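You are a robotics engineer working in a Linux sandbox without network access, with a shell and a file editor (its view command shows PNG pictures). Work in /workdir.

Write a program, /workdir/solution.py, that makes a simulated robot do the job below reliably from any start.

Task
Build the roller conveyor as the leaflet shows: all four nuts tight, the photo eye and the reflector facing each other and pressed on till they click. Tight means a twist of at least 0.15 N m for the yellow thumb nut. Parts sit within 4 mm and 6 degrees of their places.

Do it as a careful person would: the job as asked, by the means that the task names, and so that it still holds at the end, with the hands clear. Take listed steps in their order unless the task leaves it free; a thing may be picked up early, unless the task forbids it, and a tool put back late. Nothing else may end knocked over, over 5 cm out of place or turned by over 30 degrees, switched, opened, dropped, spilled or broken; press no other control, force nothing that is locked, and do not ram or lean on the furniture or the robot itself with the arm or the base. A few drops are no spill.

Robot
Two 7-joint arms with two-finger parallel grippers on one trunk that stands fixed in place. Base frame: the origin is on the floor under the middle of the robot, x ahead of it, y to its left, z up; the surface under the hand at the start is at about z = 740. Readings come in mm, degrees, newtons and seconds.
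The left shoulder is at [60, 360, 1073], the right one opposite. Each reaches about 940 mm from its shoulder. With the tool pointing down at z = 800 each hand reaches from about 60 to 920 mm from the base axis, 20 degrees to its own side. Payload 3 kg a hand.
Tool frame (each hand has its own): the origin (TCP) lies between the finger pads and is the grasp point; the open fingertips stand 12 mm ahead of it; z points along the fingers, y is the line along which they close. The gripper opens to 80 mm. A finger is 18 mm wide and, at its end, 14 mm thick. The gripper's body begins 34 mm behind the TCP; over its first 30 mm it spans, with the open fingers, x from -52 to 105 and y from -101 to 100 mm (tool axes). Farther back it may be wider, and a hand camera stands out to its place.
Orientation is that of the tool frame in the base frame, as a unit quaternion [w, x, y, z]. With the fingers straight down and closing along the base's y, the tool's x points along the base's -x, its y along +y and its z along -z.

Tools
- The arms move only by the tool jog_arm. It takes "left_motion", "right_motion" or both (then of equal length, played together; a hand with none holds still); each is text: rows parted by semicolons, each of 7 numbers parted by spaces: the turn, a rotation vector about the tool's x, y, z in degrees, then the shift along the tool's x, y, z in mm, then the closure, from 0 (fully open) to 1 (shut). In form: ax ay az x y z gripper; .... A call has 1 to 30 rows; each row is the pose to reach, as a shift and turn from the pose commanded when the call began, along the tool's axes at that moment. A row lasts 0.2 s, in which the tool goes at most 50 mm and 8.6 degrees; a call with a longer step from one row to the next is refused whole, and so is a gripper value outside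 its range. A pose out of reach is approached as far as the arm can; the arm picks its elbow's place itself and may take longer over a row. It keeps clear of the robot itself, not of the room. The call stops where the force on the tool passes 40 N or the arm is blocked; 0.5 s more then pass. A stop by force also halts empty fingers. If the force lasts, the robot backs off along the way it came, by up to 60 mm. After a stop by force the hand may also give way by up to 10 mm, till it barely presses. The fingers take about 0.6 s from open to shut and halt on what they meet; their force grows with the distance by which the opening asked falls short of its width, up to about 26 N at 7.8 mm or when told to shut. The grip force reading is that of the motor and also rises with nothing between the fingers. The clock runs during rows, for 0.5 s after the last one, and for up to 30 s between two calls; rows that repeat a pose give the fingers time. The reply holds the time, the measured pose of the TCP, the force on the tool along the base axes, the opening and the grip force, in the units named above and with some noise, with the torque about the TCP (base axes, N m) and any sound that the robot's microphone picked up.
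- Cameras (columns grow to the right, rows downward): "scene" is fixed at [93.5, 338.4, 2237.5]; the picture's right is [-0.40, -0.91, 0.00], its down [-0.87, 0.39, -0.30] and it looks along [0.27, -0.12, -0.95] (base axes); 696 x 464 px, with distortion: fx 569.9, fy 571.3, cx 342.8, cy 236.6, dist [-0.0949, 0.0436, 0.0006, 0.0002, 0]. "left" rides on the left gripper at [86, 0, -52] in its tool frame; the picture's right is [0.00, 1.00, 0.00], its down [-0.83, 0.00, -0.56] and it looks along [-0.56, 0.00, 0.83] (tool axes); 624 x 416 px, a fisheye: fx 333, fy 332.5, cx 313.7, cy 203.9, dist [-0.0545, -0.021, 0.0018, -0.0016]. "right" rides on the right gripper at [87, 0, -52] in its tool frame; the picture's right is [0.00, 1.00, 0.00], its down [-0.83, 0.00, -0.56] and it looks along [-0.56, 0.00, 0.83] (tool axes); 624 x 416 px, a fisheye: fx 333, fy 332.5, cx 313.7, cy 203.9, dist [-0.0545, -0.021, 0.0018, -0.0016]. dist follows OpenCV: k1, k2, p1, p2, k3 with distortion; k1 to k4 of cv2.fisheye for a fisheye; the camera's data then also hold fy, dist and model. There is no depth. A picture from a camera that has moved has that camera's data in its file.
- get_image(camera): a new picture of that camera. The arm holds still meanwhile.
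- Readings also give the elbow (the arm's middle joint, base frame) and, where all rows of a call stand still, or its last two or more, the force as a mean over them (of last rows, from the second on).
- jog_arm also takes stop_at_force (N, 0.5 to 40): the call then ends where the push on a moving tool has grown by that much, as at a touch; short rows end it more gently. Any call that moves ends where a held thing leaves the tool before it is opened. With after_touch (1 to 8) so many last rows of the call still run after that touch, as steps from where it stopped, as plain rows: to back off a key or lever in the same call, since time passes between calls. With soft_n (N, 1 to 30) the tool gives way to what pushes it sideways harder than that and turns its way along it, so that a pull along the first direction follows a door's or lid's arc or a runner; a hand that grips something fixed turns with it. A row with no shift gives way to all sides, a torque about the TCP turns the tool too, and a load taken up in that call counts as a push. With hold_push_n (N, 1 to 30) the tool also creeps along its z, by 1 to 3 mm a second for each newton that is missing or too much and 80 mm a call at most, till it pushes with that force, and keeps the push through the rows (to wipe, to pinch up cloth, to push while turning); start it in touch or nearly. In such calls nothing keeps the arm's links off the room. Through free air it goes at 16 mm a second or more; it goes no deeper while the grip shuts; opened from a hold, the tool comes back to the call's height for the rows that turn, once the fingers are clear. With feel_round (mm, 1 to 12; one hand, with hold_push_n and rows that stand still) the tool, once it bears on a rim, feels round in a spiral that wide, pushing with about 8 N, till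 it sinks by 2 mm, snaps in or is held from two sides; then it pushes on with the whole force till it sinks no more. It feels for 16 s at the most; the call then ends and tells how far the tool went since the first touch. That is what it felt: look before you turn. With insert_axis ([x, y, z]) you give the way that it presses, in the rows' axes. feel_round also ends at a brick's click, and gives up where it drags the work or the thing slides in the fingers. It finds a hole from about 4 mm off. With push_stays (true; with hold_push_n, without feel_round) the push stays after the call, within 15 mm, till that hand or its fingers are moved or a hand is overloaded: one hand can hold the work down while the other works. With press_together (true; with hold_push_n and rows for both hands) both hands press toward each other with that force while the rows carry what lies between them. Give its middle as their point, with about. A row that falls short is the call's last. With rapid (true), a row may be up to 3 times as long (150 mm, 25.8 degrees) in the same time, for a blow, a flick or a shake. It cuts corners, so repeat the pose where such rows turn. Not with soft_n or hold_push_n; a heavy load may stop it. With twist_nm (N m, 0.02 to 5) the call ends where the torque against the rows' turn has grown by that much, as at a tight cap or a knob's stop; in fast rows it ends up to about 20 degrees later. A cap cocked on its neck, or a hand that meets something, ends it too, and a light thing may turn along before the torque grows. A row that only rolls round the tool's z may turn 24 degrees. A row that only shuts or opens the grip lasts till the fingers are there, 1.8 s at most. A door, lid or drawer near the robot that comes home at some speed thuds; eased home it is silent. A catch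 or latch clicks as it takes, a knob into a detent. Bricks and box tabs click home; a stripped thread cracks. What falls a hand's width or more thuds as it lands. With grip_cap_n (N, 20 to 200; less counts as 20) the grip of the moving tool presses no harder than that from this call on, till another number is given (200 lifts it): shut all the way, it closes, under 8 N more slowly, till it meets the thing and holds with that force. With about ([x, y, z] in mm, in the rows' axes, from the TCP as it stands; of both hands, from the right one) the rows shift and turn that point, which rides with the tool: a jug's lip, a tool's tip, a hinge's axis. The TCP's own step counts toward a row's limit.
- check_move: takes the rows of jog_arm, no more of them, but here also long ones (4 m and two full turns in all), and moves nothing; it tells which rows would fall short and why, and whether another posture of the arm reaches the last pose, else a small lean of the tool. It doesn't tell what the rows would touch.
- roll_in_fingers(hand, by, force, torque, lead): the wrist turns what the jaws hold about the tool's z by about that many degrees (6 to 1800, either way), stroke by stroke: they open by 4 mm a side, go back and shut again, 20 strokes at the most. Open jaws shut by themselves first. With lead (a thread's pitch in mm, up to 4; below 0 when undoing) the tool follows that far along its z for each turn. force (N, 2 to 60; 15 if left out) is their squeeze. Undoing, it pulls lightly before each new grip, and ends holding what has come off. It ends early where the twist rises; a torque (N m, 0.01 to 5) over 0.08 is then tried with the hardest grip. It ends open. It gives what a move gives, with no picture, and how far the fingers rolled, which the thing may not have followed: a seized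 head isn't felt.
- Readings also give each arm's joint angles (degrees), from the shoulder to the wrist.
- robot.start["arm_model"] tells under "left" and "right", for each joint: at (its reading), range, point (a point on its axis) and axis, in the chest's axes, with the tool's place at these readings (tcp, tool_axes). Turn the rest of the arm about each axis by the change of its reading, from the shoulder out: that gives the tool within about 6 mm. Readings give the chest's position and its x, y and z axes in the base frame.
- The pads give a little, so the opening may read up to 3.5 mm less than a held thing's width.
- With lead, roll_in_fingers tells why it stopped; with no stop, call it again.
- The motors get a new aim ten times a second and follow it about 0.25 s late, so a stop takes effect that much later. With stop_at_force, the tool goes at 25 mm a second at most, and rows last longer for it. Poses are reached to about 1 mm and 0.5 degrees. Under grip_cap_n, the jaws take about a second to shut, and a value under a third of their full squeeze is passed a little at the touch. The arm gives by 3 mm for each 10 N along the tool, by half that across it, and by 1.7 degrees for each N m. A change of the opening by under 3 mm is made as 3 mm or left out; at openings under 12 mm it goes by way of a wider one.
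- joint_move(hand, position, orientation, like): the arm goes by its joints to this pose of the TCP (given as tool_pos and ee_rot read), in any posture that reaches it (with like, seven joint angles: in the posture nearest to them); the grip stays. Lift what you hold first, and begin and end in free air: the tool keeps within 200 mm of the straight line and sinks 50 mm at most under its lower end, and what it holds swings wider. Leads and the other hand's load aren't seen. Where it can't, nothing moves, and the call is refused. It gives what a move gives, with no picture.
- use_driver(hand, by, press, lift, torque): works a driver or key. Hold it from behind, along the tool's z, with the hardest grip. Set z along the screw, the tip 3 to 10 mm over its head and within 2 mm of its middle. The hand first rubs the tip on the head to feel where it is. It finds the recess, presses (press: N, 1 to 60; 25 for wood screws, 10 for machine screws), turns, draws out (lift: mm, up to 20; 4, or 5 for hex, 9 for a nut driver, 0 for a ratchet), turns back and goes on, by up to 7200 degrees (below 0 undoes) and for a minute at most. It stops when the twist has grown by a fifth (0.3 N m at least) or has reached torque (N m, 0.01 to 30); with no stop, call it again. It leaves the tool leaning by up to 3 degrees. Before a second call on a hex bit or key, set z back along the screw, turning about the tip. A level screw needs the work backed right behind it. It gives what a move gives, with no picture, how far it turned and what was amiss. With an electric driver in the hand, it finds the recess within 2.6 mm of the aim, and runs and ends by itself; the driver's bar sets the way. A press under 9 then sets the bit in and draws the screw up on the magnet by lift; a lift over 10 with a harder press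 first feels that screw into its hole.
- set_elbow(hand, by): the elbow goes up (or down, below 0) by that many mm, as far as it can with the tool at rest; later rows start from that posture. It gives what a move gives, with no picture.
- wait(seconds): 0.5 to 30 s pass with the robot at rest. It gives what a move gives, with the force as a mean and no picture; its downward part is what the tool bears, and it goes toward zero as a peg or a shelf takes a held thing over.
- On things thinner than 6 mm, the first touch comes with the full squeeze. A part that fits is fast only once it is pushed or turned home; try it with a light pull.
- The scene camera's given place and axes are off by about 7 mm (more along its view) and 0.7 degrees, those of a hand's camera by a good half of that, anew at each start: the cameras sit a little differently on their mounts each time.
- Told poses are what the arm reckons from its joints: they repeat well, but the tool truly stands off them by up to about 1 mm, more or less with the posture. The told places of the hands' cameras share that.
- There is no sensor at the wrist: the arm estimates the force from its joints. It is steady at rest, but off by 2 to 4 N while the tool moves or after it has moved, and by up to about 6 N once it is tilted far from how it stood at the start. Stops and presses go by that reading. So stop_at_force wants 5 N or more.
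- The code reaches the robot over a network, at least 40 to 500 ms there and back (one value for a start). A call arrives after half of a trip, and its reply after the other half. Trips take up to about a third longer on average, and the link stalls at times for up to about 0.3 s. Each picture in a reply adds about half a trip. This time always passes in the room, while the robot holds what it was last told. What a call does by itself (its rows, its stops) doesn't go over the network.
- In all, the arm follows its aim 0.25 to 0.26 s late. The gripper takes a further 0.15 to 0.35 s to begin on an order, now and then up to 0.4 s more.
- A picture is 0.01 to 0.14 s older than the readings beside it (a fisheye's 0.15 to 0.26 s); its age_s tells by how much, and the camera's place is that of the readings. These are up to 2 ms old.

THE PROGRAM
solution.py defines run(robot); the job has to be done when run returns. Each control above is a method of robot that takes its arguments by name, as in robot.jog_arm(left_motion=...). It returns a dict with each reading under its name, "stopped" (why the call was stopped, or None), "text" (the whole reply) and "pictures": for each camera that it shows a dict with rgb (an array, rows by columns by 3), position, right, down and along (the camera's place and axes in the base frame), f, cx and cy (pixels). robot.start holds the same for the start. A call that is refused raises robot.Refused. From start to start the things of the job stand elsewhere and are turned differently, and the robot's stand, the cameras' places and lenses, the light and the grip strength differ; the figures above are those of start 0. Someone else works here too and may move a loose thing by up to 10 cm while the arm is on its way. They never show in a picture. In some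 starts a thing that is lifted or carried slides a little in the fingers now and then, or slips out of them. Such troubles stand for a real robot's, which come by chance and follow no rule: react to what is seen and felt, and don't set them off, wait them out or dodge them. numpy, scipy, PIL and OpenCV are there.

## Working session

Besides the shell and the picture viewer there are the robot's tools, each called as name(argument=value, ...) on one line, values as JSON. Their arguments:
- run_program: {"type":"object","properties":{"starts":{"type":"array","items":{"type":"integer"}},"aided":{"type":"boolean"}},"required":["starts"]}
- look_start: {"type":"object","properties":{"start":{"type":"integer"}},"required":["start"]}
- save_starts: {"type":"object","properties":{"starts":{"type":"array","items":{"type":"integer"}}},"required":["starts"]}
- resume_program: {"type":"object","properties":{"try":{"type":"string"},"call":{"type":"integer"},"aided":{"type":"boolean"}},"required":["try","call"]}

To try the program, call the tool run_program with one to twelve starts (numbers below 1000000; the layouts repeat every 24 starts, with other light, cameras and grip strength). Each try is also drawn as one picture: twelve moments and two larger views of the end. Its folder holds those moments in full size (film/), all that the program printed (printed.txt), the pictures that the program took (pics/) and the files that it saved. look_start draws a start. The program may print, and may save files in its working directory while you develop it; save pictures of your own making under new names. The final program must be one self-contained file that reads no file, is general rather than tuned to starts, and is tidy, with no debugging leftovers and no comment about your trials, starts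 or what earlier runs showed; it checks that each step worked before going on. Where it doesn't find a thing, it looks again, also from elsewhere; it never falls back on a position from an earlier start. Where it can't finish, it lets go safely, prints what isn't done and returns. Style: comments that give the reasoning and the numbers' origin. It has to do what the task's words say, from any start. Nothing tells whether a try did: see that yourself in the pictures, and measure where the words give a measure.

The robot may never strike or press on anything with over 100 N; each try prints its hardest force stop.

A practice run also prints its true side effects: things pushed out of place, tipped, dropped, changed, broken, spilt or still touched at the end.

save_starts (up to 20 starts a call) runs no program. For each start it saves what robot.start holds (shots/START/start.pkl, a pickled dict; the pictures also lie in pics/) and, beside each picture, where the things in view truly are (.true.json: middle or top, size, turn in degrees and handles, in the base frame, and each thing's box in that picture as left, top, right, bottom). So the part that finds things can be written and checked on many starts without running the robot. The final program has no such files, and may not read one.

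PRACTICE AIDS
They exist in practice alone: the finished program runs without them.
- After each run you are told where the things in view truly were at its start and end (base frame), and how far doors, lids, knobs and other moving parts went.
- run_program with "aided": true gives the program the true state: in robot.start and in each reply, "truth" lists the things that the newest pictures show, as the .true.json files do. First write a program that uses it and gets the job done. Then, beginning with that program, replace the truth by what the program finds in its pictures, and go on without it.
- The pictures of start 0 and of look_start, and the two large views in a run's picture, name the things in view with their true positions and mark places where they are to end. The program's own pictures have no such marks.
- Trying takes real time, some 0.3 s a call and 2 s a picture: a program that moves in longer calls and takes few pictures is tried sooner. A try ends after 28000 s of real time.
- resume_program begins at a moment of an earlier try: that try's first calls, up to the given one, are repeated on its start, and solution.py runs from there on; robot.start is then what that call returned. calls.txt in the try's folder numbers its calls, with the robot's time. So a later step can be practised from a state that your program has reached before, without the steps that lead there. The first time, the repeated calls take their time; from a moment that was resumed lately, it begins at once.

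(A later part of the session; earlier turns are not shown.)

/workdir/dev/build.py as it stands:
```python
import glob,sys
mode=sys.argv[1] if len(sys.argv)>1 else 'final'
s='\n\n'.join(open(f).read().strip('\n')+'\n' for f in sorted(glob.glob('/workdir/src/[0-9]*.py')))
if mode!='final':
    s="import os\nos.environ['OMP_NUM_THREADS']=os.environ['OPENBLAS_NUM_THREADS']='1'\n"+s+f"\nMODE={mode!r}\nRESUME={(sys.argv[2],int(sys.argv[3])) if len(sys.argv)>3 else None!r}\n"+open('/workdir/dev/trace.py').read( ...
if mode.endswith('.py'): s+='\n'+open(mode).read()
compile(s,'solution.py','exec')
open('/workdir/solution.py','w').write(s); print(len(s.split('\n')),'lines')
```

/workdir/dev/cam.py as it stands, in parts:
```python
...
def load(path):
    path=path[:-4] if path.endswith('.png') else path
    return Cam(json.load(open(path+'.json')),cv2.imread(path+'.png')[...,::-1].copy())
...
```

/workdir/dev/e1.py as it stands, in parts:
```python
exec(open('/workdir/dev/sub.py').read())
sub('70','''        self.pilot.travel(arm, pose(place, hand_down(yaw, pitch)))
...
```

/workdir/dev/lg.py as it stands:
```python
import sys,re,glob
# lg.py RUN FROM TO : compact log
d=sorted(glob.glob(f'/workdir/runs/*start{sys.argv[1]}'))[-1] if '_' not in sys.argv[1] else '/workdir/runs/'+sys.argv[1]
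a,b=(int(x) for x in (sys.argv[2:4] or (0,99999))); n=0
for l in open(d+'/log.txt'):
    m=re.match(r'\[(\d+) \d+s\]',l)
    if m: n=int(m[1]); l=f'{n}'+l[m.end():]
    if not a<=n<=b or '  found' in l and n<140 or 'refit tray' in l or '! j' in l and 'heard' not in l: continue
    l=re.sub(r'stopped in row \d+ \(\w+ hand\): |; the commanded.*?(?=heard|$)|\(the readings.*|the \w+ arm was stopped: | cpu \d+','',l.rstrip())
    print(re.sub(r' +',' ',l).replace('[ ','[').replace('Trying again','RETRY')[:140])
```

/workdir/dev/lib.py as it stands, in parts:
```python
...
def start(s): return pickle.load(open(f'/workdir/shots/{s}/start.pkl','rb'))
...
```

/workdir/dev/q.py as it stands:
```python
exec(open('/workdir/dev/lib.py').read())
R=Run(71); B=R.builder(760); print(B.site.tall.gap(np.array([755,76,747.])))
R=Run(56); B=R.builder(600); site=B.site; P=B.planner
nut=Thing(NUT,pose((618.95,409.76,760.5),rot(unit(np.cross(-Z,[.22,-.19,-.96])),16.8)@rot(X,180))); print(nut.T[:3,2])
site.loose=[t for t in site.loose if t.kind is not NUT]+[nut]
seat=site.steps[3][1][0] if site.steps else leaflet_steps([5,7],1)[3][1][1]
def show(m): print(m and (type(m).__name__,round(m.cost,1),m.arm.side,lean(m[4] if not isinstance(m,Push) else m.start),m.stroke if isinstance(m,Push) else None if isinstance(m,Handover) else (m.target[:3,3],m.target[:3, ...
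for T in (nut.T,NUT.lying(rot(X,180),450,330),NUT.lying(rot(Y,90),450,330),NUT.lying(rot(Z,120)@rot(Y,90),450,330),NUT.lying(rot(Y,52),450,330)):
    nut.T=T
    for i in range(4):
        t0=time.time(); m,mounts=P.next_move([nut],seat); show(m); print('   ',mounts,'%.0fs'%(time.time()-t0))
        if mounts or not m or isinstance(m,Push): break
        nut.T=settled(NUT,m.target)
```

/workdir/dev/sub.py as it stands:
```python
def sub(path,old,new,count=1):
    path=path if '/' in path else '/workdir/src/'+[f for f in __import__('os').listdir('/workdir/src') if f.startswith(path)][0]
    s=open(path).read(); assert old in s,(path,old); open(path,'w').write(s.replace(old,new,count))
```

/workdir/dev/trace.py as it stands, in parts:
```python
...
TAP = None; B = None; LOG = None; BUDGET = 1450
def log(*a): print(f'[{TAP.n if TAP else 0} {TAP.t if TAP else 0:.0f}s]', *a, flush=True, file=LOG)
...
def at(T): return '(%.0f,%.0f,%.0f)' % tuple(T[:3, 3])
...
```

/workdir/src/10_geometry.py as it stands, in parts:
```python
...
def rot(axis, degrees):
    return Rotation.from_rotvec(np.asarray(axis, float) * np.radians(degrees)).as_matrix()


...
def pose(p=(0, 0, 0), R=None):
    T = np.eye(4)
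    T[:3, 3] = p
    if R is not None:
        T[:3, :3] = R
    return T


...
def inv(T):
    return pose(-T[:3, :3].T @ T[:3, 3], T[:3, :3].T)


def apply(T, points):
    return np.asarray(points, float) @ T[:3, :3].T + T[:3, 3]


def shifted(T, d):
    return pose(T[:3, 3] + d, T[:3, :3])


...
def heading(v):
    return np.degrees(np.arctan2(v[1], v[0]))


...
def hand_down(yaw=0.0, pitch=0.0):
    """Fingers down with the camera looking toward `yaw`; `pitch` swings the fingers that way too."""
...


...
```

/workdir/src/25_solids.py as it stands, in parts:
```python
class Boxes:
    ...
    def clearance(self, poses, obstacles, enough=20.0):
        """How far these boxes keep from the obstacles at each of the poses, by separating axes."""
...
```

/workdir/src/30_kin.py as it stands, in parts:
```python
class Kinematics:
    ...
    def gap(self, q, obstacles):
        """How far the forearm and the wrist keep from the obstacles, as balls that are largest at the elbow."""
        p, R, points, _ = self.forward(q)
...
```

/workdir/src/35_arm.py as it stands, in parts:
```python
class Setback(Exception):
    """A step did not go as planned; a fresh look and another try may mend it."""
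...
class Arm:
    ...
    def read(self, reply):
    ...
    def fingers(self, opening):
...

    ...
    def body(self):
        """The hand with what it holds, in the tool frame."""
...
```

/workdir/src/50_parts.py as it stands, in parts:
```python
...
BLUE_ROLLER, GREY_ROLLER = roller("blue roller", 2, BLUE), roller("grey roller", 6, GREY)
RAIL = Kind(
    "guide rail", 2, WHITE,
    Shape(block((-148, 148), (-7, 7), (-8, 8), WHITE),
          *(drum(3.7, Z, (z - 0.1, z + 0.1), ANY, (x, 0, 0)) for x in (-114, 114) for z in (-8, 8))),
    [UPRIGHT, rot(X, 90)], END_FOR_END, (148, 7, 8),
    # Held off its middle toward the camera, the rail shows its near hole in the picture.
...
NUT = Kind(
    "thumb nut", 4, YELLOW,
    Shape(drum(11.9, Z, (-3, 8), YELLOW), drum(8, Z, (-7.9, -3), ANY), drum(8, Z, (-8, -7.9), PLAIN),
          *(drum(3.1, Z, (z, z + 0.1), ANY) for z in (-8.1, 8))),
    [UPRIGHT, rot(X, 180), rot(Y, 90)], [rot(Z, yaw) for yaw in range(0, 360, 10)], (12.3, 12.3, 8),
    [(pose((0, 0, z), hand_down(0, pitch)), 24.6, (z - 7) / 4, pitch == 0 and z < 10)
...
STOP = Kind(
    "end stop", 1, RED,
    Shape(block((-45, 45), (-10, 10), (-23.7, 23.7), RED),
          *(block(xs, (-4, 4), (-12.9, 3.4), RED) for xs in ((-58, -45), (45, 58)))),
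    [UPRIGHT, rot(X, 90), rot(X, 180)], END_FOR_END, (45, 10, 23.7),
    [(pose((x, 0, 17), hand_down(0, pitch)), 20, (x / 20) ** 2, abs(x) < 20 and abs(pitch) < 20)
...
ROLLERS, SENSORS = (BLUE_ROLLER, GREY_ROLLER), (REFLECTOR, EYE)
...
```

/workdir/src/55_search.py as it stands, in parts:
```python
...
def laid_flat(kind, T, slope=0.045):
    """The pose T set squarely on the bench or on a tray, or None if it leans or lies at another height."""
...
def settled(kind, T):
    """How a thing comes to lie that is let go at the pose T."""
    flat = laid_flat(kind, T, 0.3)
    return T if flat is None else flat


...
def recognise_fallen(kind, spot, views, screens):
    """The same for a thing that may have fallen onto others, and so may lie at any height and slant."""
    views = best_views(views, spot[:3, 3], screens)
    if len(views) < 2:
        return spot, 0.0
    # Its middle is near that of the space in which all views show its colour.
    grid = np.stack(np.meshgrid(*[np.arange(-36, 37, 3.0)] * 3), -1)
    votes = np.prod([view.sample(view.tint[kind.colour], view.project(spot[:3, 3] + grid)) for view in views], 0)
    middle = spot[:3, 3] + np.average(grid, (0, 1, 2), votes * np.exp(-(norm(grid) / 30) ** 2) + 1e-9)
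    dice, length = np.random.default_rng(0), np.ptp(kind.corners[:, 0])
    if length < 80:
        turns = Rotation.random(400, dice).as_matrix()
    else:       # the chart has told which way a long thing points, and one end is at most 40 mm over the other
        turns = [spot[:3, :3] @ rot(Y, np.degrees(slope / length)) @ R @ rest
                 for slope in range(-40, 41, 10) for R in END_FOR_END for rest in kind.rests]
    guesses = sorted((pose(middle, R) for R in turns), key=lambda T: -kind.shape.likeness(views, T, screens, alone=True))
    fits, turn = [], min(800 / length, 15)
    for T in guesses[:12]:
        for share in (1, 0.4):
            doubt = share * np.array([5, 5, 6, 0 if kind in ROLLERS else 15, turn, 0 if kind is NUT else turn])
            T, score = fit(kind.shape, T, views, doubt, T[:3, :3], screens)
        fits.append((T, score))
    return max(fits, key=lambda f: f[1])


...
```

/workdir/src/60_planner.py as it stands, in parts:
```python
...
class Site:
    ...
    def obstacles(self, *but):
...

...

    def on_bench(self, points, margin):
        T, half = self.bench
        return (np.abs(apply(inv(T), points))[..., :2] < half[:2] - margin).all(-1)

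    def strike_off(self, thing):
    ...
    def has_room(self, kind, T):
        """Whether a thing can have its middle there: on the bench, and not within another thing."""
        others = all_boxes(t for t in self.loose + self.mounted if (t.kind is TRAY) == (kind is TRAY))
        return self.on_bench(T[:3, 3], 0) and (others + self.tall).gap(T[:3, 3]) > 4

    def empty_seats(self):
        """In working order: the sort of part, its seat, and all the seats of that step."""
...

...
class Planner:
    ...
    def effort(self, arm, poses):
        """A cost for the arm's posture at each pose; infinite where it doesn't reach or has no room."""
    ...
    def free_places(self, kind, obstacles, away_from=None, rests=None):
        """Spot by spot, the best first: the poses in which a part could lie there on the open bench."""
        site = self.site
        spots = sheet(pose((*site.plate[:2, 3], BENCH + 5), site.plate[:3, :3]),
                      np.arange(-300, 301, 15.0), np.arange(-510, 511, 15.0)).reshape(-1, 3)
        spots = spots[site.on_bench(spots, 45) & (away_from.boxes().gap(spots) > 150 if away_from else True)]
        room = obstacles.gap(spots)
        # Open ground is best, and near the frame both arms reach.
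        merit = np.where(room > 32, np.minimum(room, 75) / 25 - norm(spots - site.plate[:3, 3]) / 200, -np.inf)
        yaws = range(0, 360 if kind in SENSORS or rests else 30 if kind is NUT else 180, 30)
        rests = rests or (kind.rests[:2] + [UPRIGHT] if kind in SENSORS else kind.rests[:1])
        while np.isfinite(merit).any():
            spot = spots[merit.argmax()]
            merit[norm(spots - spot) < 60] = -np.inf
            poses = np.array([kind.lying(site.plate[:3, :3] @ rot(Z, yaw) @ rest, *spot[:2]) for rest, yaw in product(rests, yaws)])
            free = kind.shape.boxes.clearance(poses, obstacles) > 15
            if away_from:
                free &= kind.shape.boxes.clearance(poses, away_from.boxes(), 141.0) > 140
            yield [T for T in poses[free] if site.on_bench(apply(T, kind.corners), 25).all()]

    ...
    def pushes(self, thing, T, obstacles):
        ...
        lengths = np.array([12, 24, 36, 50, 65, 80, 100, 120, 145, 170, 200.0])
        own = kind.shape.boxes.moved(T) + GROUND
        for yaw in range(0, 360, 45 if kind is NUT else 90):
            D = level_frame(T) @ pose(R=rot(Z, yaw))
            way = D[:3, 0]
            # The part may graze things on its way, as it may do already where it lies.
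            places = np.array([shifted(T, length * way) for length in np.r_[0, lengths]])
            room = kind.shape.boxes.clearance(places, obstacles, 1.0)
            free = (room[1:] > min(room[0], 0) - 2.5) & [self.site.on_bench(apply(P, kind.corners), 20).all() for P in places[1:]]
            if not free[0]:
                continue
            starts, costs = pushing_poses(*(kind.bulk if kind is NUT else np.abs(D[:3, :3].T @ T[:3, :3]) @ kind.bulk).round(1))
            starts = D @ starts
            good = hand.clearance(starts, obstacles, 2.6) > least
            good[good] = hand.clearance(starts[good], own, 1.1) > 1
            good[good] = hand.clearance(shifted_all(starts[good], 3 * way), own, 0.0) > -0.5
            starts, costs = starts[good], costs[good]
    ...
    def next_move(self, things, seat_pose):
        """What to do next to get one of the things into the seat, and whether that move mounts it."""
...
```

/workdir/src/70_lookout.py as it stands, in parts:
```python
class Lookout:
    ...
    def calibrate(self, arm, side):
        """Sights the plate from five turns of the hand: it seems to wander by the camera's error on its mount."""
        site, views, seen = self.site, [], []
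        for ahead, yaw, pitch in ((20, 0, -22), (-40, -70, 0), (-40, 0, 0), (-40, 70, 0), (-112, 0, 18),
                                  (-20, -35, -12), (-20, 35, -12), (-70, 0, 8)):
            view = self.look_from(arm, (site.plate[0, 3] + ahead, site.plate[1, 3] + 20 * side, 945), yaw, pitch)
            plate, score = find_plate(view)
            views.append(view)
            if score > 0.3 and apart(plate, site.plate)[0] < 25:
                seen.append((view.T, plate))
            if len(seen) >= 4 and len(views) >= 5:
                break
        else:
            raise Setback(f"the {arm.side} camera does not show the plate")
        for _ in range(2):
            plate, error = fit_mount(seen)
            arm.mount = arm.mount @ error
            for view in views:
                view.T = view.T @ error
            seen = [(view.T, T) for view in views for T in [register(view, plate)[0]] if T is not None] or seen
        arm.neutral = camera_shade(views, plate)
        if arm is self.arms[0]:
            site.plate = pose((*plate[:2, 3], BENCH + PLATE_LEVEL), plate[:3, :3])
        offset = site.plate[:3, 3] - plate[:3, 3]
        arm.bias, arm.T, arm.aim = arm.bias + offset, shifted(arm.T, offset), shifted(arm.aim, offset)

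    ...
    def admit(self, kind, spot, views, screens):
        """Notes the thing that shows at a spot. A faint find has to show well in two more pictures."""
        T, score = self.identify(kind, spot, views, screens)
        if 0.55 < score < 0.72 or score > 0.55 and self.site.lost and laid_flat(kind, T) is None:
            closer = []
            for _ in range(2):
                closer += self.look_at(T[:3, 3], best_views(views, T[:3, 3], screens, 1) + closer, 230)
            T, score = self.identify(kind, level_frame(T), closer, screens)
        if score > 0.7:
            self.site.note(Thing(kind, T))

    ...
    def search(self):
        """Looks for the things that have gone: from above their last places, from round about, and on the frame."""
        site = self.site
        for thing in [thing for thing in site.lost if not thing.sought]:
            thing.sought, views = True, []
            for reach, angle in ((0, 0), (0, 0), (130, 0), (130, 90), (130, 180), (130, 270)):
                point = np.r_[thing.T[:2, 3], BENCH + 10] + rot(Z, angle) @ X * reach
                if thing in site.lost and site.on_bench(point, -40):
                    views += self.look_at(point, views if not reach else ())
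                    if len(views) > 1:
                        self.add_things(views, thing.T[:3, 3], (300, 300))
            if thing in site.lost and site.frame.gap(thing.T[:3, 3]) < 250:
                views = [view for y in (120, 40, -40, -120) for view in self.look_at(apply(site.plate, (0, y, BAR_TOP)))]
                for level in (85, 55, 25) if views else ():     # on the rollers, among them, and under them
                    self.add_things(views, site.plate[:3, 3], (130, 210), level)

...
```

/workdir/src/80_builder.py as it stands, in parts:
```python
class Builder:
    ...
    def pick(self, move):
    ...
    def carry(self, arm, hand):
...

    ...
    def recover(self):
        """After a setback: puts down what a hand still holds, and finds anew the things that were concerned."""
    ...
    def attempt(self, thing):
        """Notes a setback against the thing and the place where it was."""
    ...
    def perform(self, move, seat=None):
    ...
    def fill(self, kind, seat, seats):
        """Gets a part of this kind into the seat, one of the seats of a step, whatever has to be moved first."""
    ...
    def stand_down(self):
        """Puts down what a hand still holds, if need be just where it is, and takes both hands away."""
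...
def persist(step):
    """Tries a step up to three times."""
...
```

```bash
cd /workdir && cat > dev/e.py <<'E'
exec(open('dev/sub.py').read())
sub('55','''    flat = laid_flat(kind, T, 0.3)
    return T if flat is None else flat
''','''    flat = laid_flat(kind, unspun(kind, T), 0.3)
    return T if flat is None else flat


def unspun(kind, T):
    """A nut looks the same in any turn about its axis: this picks the one with its y level, as its grips assume."""
    return T @ pose(R=rot(Z, heading(-T[2, :3]))) if kind is NUT else T
''')
sub('55','''        fits.append((T, score))''','''        fits.append((unspun(kind, T), score))''')
E
python dev/e.py; OMP_NUM_THREADS=1 python dev/q.py; python dev/lg.py 57 | grep PICK
```

```text
0.8854580241934928
[ 0.22 -0.19 -0.96]
('Carry', np.float64(14.6), 'left', np.float64(33.348593000059125), (array([414.54, 295.14, 753.57]), array([-0.48, -0.84, -0.26])))
    False 4s
('Carry', np.float64(5.8), 'right', np.float64(45.17076105801942), (array([384.46,  55.15, 749.7 ]), array([-0.  , -0.26,  0.97])))
    False 1s
('Carry', np.float64(0.0), 'right', np.float64(0.17076105802544023), (array([616.43, -41.93, 834.  ]), array([ 0., -0.,  1.])))
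    True 0s
('Carry', np.float64(12.6), 'left', np.float64(45.0), (array([414.54, 295.14, 753.57]), array([-0.48, -0.84, -0.26])))
    False 4s
('Carry', np.float64(5.8), 'right', np.float64(45.1707610580194), (array([384.46,  55.15, 749.7 ]), array([-0.  , -0.26,  0.97])))
    False 1s
('Carry', np.float64(0.0), 'right', np.float64(0.17076105800196226), (array([616.43, -41.93, 834.  ]), array([-0.,  0.,  1.])))
    True 0s
('Carry', np.float64(4.8), 'left', np.float64(44.999999999999986), (array([384.44,  -4.85, 749.7 ]), array([0.  , 0.26, 0.97])))
    False 1s
('Carry', np.float64(0.1), 'left', np.float64(0.17076105802330585), (array([616.43, -41.93, 834.  ]), array([0., 0., 1.])))
    True 0s
('Carry', np.float64(7.6), 'left', np.float64(44.999999999999986), (array([384.42, -64.85, 749.7 ]), array([0.  , 0.26, 0.97])))
    False 2s
('Carry', np.float64(0.0), 'left', np.float64(0.17076105801903715), (array([616.43, -41.93, 834.  ]), array([-0.,  0.,  1.])))
    True 0s
('Carry', np.float64(2.3), 'left', np.float64(44.0), (array([384.46,  55.15, 747.9 ]), array([0., 0., 1.])))
    False 0s
('Carry', np.float64(0.0), 'right', np.float64(0.0), (array([616.43, -41.93, 834.  ]), array([0., 0., 1.])))
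    True 0s
119 PICK left blue roller (645,391,759) -> (614,15,802) lean 0 cost 0.8
148 PICK right blue roller (637,-427,751) -> (614,-61,802) lean 8 cost 1.4
176 PICK left grey roller (532,447,751) -> (614,53,802) lean 0 cost 0.5
201 PICK right grey roller (834,-314,751) -> (614,-23,802) lean 0 cost 0.5
231 PICK left grey roller (508,272,751) -> (614,91,802) lean 0 cost 0.5
258 PICK right grey roller (449,-396,751) -> (614,129,802) lean 0 cost 0.8
303 PICK left grey roller (677,260,751) -> (614,167,802) lean 0 cost 1.7
341 PICK right grey roller (681,-154,751) -> (614,205,802) lean 0 cost 2.4
371 PICK left guide rail (414,38,748) -> (666,72,818) lean 0 cost 0.3
417 PICK left guide rail (446,61,748) -> (562,72,818) lean 0 cost 0.3
445 PICK left thumb nut (632,515,748) -> (666,186,834) lean 0 cost 0.0
507 PICK left thumb nut (819,461,748) -> (666,-42,834) lean 0 cost 0.0
529 PICK left thumb nut (508,321,748) -> (666,-42,834) lean 0 cost 0.0
580 PICK left thumb nut (823,391,748) -> (562,186,834) lean 0 cost 0.0
654 PICK left thumb nut (831,513,748) -> (562,-42,834) lean 0 cost 1.3
717 PICK left end stop (400,-217,764) -> (614,-95,812) lean 15 cost 0.8
740 PICK right reflector (564,-238,752) -> (699,15,837) lean 30 cost 4.5
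770 PICK right photo eye (475,-183,752) -> (434,55,752) lean 0 cost 4.4
796 PICK right photo eye (434,55,752) -> (529,15,837) lean 45 cost 4.3
```

```bash
cd /workdir && cat > dev/x2.py <<'E'
def experiment(B):
    site = B.site
    for t in site.lost: t.sought = False
    B.recover()
    nut = [t for t in site.loose if t.kind is NUT and t.T[2, 2] < 0.9]
    log('fallen', len(nut))
    seat = [s for k, s, _ in site.empty_seats() if k is NUT][0]
    for _ in range(5):
        nut = [t for t in site.loose if t.kind is NUT and t.T[2, 2] < 0.9]
        if not nut: break
        move, mounts = B.planner.next_move(nut, seat)
        try: B.perform(move, seat if mounts else None)
        except Setback as e: log('SETBACK', e)
        B.recover(); log('nuts', [(at(t.T), t.T[:3, 2]) for t in site.loose if t.kind is NUT])
    stop = [t for t in site.loose if t.kind is STOP]
    kind, seat, seats = [x for x in site.empty_seats() if x[0] is STOP][0]
    move, _ = B.planner.next_move(stop, seat); B.pick(move); arm = move.arm
    B.carry(arm, pose((450, -200, 870), hand_down(0) @ rot(X, -50))); arm.move(shifted(arm.aim, -45 * Z))
    arm.fingers(50); arm.fingers(0); site.doubts = [(stop[0], stop[0].T[:3, 3])]
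    B.fill(kind, seat, seats)
    B.stand_down()
E
python dev/build.py dev/x2.py 031_start56 623
```

```text
2294 lines
```

resume_program(try="031_start56", call=623)

```text
start 56: the program ran to its end; ended at 1332 s after 95 calls; force stops 0; side effects: none; picture: runs/032_start56/film.png
truly, at the start (base frame, mm): grey roller middle [408.0, 494.0, 751.0], turned -114.0 degrees; grey roller middle [554.0, -215.0, 759.0], turned -73.0 degrees; grey roller middle [543.0, 248.0, 751.0], turned -89.0 degrees; grey roller middle [468.0, 381.0, 751.0], turned 144.0 degrees; grey roller middle [575.0, -133.0, 757.0], turned 93.0 degrees; blue roller middle [700.0, 467.0, 751.0], turned -119.0 degrees; grey roller middle [669.0, -243.0, 751.0], turned 7.0 degrees; blue roller middle [568.0, -257.0, 759.0], turned -73.0 degrees; white guide rail middle [338.0, -6.0, 748.0], turned 89.0 degrees; white guide rail middle [443.0, 92.0, 748.0], turned -91.0 degrees; red end stop middle [427.0, -250.0, 764.0], turned -170.0 degrees; yellow thumb nut middle [392.0, 297.0, 748.0], turned -65.0 degrees; yellow thumb nut middle [325.0, 359.0, 748.0], turned -12.0 degrees; yellow thumb nut middle [371.0, 193.0, 748.0], turned -45.0 degrees; yellow thumb nut middle [580.0, 574.0, 748.0], turned 132.0 degrees; black photo eye middle [511.0, -440.0, 752.0], turned 35.0 degrees
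truly, at the end (base frame, mm): grey roller middle [566.0, 128.0, 802.0], turned -90.0 degrees; grey roller middle [566.0, 52.0, 802.0], turned -90.0 degrees; grey roller middle [566.0, 204.0, 802.0], turned -90.0 degrees; grey roller middle [565.0, 90.0, 802.0], turned -90.0 degrees; grey roller middle [565.0, 166.0, 802.0], turned -90.0 degrees; blue roller middle [565.0, 16.0, 802.0], turned -90.0 degrees; grey roller middle [566.0, -24.0, 802.0], turned -90.0 degrees; blue roller middle [566.0, -62.0, 802.0], turned -90.0 degrees; white guide rail middle [617.0, 72.0, 818.0], turned 90.0 degrees; white guide rail middle [513.0, 71.0, 818.0], turned -90.0 degrees; red end stop middle [396.0, -263.0, 750.0], turned -178.0 degrees; yellow thumb nut middle [392.0, 297.0, 748.0], turned -65.0 degrees; yellow thumb nut middle [325.0, 359.0, 748.0], turned -12.0 degrees; yellow thumb nut middle [617.0, 186.0, 834.0], turned -104.0 degrees; yellow thumb nut middle [384.0, -66.0, 748.0], turned -144.0 degrees; black photo eye middle [511.0, -440.0, 752.0], turned 35.0 degrees
mounted 11 setbacks 0 [] |     raise Setback(f"the {self.side} arm fell short: {stopped or 'out of reach'}") | <run_path>.Setback: the right arm fell short: stopped in row 2 (right hand): the held thing left the | [718 1332s] end cpu 26
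```

```bash
cd /workdir; cut -c1-170 runs/032_start56/log.txt | head -60
```

```text
[635 1186s]   found thumb nut (618,411,758) 157 up [-0.29 -0.   -0.96] 0.79 checked
[635 1186s]   missing {} cpu 11
[635 1186s] fallen 1
[635 1186s] PUSH left thumb nut (618,411,758) [ 35.85 -15.37   0.  ] lean 0 cost 9.0 cpu 16
[642 1204s]   refit thumb nut (619,410,758) [0.05 0.15 0.14] 2.4
[649 1215s]   refit thumb nut (652,396,760) [1.52 7.57 0.  ] 0.0
[649 1215s] nuts [('(325,360,748)', array([0., 0., 1.])), ('(391,296,748)', array([0., 0., 1.])), ('(653,404,760)', array([ 0.3 , -0.14, -0.94]))]
[649 1215s] PICK left thumb nut (653,404,760) -> (339,-170,754) lean 26 cost 14.3 cpu 21
[656 1229s]   refit thumb nut (654,404,760) [-0.73  0.31  2.03] 1.6
[659 1234s]   put down at (339,-170,754)
[668 1249s]   load [8.11 0.4  1.19] [0.01 8.35 0.02]
[675 1260s]   refit thumb nut (339,-170,752) [-1.18 -3.91  0.09] 3.2
[675 1260s] nuts [('(325,360,748)', array([0., 0., 1.])), ('(391,296,748)', array([0., 0., 1.])), ('(338,-174,752)', array([-1.  , -0.06, -0.  ]))]
[675 1260s] PICK left thumb nut (338,-174,752) -> (384,-65,750) lean 45 cost 8.1 cpu 25
[681 1272s]   refit thumb nut (338,-174,752) [-1.63  0.66 -0.11] 0.0
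[687 1281s]   put down at (384,-65,750)
[696 1294s]   load [ 2.69  0.03 -0.52] [-0.   -2.07  0.01]
[703 1305s]   refit thumb nut (384,-65,748) [-0.84 -2.4  -0.06] 0.2
[703 1305s] nuts [('(325,360,748)', array([0., 0., 1.])), ('(391,296,748)', array([0., 0., 1.])), ('(384,-67,748)', array([0., 0., 1.]))]
[703 1305s] PICK right end stop (426,-250,764) -> (564,-95,812) lean 0 cost 0.7 cpu 25
[710 1320s]   refit tray (560,-235,744) [-1.17 -1.74  0.03] 0.2
[718 1332s]   ! jog_arm stopped in row 2 (right hand): the held thing left the tool; the commanded pose is now the measured one
Traceback (most recent call last):
  File "solution.py", line 2267, in run
    else: experiment(B)
          ~~~~~~~~~~^^^
  File "solution.py", line 2290, in experiment
    B.carry(arm, pose((450, -200, 870), hand_down(0) @ rot(X, -50))); arm.move(shifted(arm.aim, -45 * Z))
    ~~~~~~~^^^^^^^^^^^^^^^^^^^^^^^^^^^^^^^^^^^^^^^^^^^^^^^^^^^^^^^^^
  File "solution.py", line 1906, in carry
    self.pilot.travel(arm, hand)
    ~~~~~~~~~~~~~~~~~^^^^^^^^^^^
  File "solution.py", line 1547, in travel
    self.fly(arm, T)
    ~~~~~~~~^^^^^^^^
  File "solution.py", line 1569, in fly
    self.straight(arm, up, start)
    ~~~~~~~~~~~~~^^^^^^^^^^^^^^^^
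  File "solution.py", line 1582, in straight
    arm.move(T, 150)
    ~~~~~~~~^^^^^^^^
  File "solution.py", line 470, in move
    raise Setback(f"the {self.side} arm fell short: {stopped or 'out of reach'}")
<run_path>.Setback: the right arm fell short: stopped in row 2 (right hand): the held thing left the tool; the commanded pose is now the measured one
[718 1332s] end cpu 26
```

```bash
cd /workdir && cat > dev/e.py <<'E'
exec(open('dev/sub.py').read())
sub('70','''            for _ in range(2):
                closer +=''','''            for _ in range(3 if self.site.lost else 2):
                closer +=''')
sub('70','''A faint find has to show well in two more pictures.''','''A faint or slanted find has to show well in closer pictures too.''')
sub('60','''    def on_bench(self, points, margin):
        T, half = self.bench
        return (np.abs(apply(inv(T), points))[..., :2] < half[:2] - margin).all(-1)
''','''    def inset(self, points):
        """How far points lie within the bench's edges."""
        T, half = self.bench
        return (half - np.abs(apply(inv(T), points)))[..., :2].min(-1)
''')
sub('60','self.on_bench(T[:3, 3], 0) and','self.inset(T[:3, 3]) > 0 and')
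sub('60','''spots[site.on_bench(spots, 45) & (''','''spots[(site.inset(spots) > 45) & (''')
sub('60','''        room = obstacles.gap(spots)
''','''        room = np.minimum(obstacles.gap(spots), site.inset(spots) - 10)
''')
sub('60','''site.on_bench(apply(T, kind.corners), 25).all()]''','''site.inset(apply(T, kind.corners)).min() > 25]''')
sub('60','''self.site.on_bench(apply(P, kind.corners), 20).all() for''','''self.site.inset(apply(P, kind.corners)).min() > 20 for''')
sub('70','site.on_bench(point, -40)','site.inset(point) > -40')
E
python dev/e.py; grep -n on_bench src/*; cat > dev/x2.py <<'E'
def experiment(B):
    site = B.site
    stop = [t for t in site.loose if t.kind is STOP]
    kind, seat, seats = [x for x in site.empty_seats() if x[0] is STOP][0]
    try:
        with B.attempt(stop[0]):
            move, _ = B.planner.next_move(stop, seat); B.pick(move); arm = move.arm
            B.carry(arm, pose((420, -300, 870), hand_down(0) @ rot(X, -50))); arm.move(shifted(arm.aim, -45 * Z))
            arm.fingers(50); arm.fingers(0); raise Setback('test')
    except Setback as e: log(e)
    B.fill(kind, seat, seats)
    B.stand_down()
E
python dev/build.py dev/x2.py 031_start56 623
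```

```text
src/20_camera.py:100:    on_bench = (np.abs(shade[..., :2] - (-0.19, 0.18)) < 0.07).all(-1) & (shade[..., 2] > -1.2)
src/20_camera.py:101:    light = shade[..., 2] - (np.median(shade[on_bench, 2]) if on_bench.sum() > 3000 else 0)
2286 lines
```

resume_program(try="031_start56", call=623)

```text
start 56: the program ran to its end; ended at 1426 s after 163 calls; force stops 0; side effects: none; picture: runs/033_start56/film.png
truly, at the start (base frame, mm): grey roller middle [408.0, 494.0, 751.0], turned -114.0 degrees; grey roller middle [554.0, -215.0, 759.0], turned -73.0 degrees; grey roller middle [543.0, 248.0, 751.0], turned -89.0 degrees; grey roller middle [468.0, 381.0, 751.0], turned 144.0 degrees; grey roller middle [575.0, -133.0, 757.0], turned 93.0 degrees; blue roller middle [700.0, 467.0, 751.0], turned -119.0 degrees; grey roller middle [669.0, -243.0, 751.0], turned 7.0 degrees; blue roller middle [568.0, -257.0, 759.0], turned -73.0 degrees; white guide rail middle [338.0, -6.0, 748.0], turned 89.0 degrees; white guide rail middle [443.0, 92.0, 748.0], turned -91.0 degrees; red end stop middle [427.0, -250.0, 764.0], turned -170.0 degrees; yellow thumb nut middle [392.0, 297.0, 748.0], turned -65.0 degrees; yellow thumb nut middle [325.0, 359.0, 748.0], turned -12.0 degrees; yellow thumb nut middle [371.0, 193.0, 748.0], turned -45.0 degrees; yellow thumb nut middle [580.0, 574.0, 748.0], turned 132.0 degrees; black photo eye middle [511.0, -440.0, 752.0], turned 35.0 degrees
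truly, at the end (base frame, mm): grey roller middle [566.0, 128.0, 802.0], turned -90.0 degrees; grey roller middle [566.0, 52.0, 802.0], turned -90.0 degrees; grey roller middle [566.0, 204.0, 802.0], turned -90.0 degrees; grey roller middle [565.0, 90.0, 802.0], turned -90.0 degrees; grey roller middle [565.0, 166.0, 802.0], turned -90.0 degrees; blue roller middle [565.0, 16.0, 802.0], turned -90.0 degrees; grey roller middle [566.0, -24.0, 802.0], turned -90.0 degrees; blue roller middle [566.0, -62.0, 802.0], turned -90.0 degrees; white guide rail middle [617.0, 72.0, 818.0], turned 90.0 degrees; white guide rail middle [513.0, 71.0, 818.0], turned -90.0 degrees; red end stop middle [565.0, -96.0, 811.0], turned -90.0 degrees; yellow thumb nut middle [392.0, 297.0, 748.0], turned -65.0 degrees; yellow thumb nut middle [325.0, 359.0, 748.0], turned -12.0 degrees; yellow thumb nut middle [617.0, 186.0, 834.0], turned -104.0 degrees; yellow thumb nut middle [618.0, 410.0, 760.0], turned 13.0 degrees; black photo eye middle [511.0, -440.0, 752.0], turned 35.0 degrees
mounted 12 setbacks 2 [] | [786 1426s] end cpu 10
```

```bash
cd /workdir; cut -c1-170 runs/033_start56/log.txt | head -60
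```

```text
[623 1165s] PICK right end stop (426,-251,764) -> (564,-95,812) lean 0 cost 0.7 cpu 1
[628 1174s]   refit tray (560,-235,744) [-1.2  -1.74  0.03] 0.2
[643 1197s] test
[655 1212s]   found end stop (403,-259,750) -10 up [0. 1. 0.] 0.90 
[655 1212s]   missing {'thumb nut': 1} cpu 2
[655 1212s] PICK right end stop (403,-259,750) -> other hand lean 0 cost 7.6 cpu 3
[681 1260s]   put down at (384,55,764)
[685 1266s]   ! joint_move stopped (left hand): the held thing left the tool; the commanded pose is now the measured one heard: thud
Trying again: the left arm fell short: stopped (left hand): the held thing left the tool; the commanded pose is now the measured one
[697 1287s]   found end stop (366,-70,750) 166 up [0. 1. 0.] 0.95 
[697 1287s]   missing {'thumb nut': 1} cpu 5
[697 1287s] PICK left end stop (366,-70,750) -> other hand lean 0 cost 6.5 cpu 6
[704 1297s]   gone end stop (366,-72,750)
Trying again: the end stop does not lie as it did
[714 1310s]   found end stop (379,-13,750) 166 up [0. 1. 0.] 0.86 
[714 1310s]   missing {'thumb nut': 1} cpu 7
[714 1310s] PICK left end stop (379,-13,750) -> other hand lean 0 cost 6.5 cpu 8
[740 1355s]   put down at (384,175,764)
[748 1365s]   load [-0.41  0.06 -0.3 ] [0.02 0.08 0.09]
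[755 1376s] PICK left end stop (385,176,764) -> (564,-95,812) lean 15 cost 4.1 cpu 9
[777 1408s]   load [0.12 0.27 0.31] [ 0.06 -0.11  0.02]
[779 1415s]   insert True [ 0.48 -0.69 -1.31] F [-3.3  0.8  8. ] 
[784 1421s]   seat end stop [ 0.7  -0.66 -0.64] [0.09 1.04 0.17] 0.97
[786 1426s] end cpu 10
```

```bash
cd /workdir && cat > dev/stress.py <<'E'
BUDGET = 1900
def experiment(B):
    dice = np.random.default_rng(int(abs(TAP.start['left_tool_pos'][0] * 1000 + TAP.start['right_tool_pos'][1] * 77)))
    plan = {(BLUE_ROLLER, 1) if dice.random() < 0.25 else (GREY_ROLLER, int(dice.integers(1, 7))), (RAIL, int(dice.integers(1, 3))), (NUT, int(dice.integers(1, 5))), (STOP, 1), (SENSORS[dice.integers(2)], 1)}
    counts, offer = Counter(), B.offer
    def dropping(arm, target):
        kind = arm.load.kind; counts[kind] += 1
        if (kind, counts[kind]) not in plan: return offer(arm, target)
        hand = target @ inv(arm.grip)
        for _ in range(40):
            share = dice.uniform(0.1, 0.9); p = arm.T[:3, 3] + share * (hand - arm.T)[:3, 3]
            R = rot(X, dice.uniform(-35, 35)) @ rot(Y, dice.uniform(-35, 35)) @ (arm.T if dice.random() < 0.5 else hand)[:3, :3]
            poses = np.array([pose((*p[:2], z), R) for z in range(860, 981, 20)])
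            ok = (arm.body().clearance(poses, B.site.obstacles(arm.load)) > 19) & (B.planner.effort(arm, poses) < 4)
            if ok.any() and B.site.inset(p) > 90: break
        else: return offer(arm, target)
        B.carry(arm, poses[ok.argmax()])
        log('DROP', kind.name, at(arm.T), 'plate', apply(inv(B.site.plate), arm.T[:3, 3]))
        arm.fingers(arm.width + 25); arm.fingers(0)
        raise Setback('dropped on purpose')
    B.offer = dropping
    persist(B.lookout.take_bearings); persist(B.lookout.take_stock)
    for task in B.site.empty_seats():
        if task[0] is NUT and sum(t.kind is RAIL for t in B.site.mounted) < 2: continue
        try: B.fill(*task)
        except GivenUp: pass
    B.stand_down()
E
python dev/build.py dev/stress.py
```

```text
2301 lines
```

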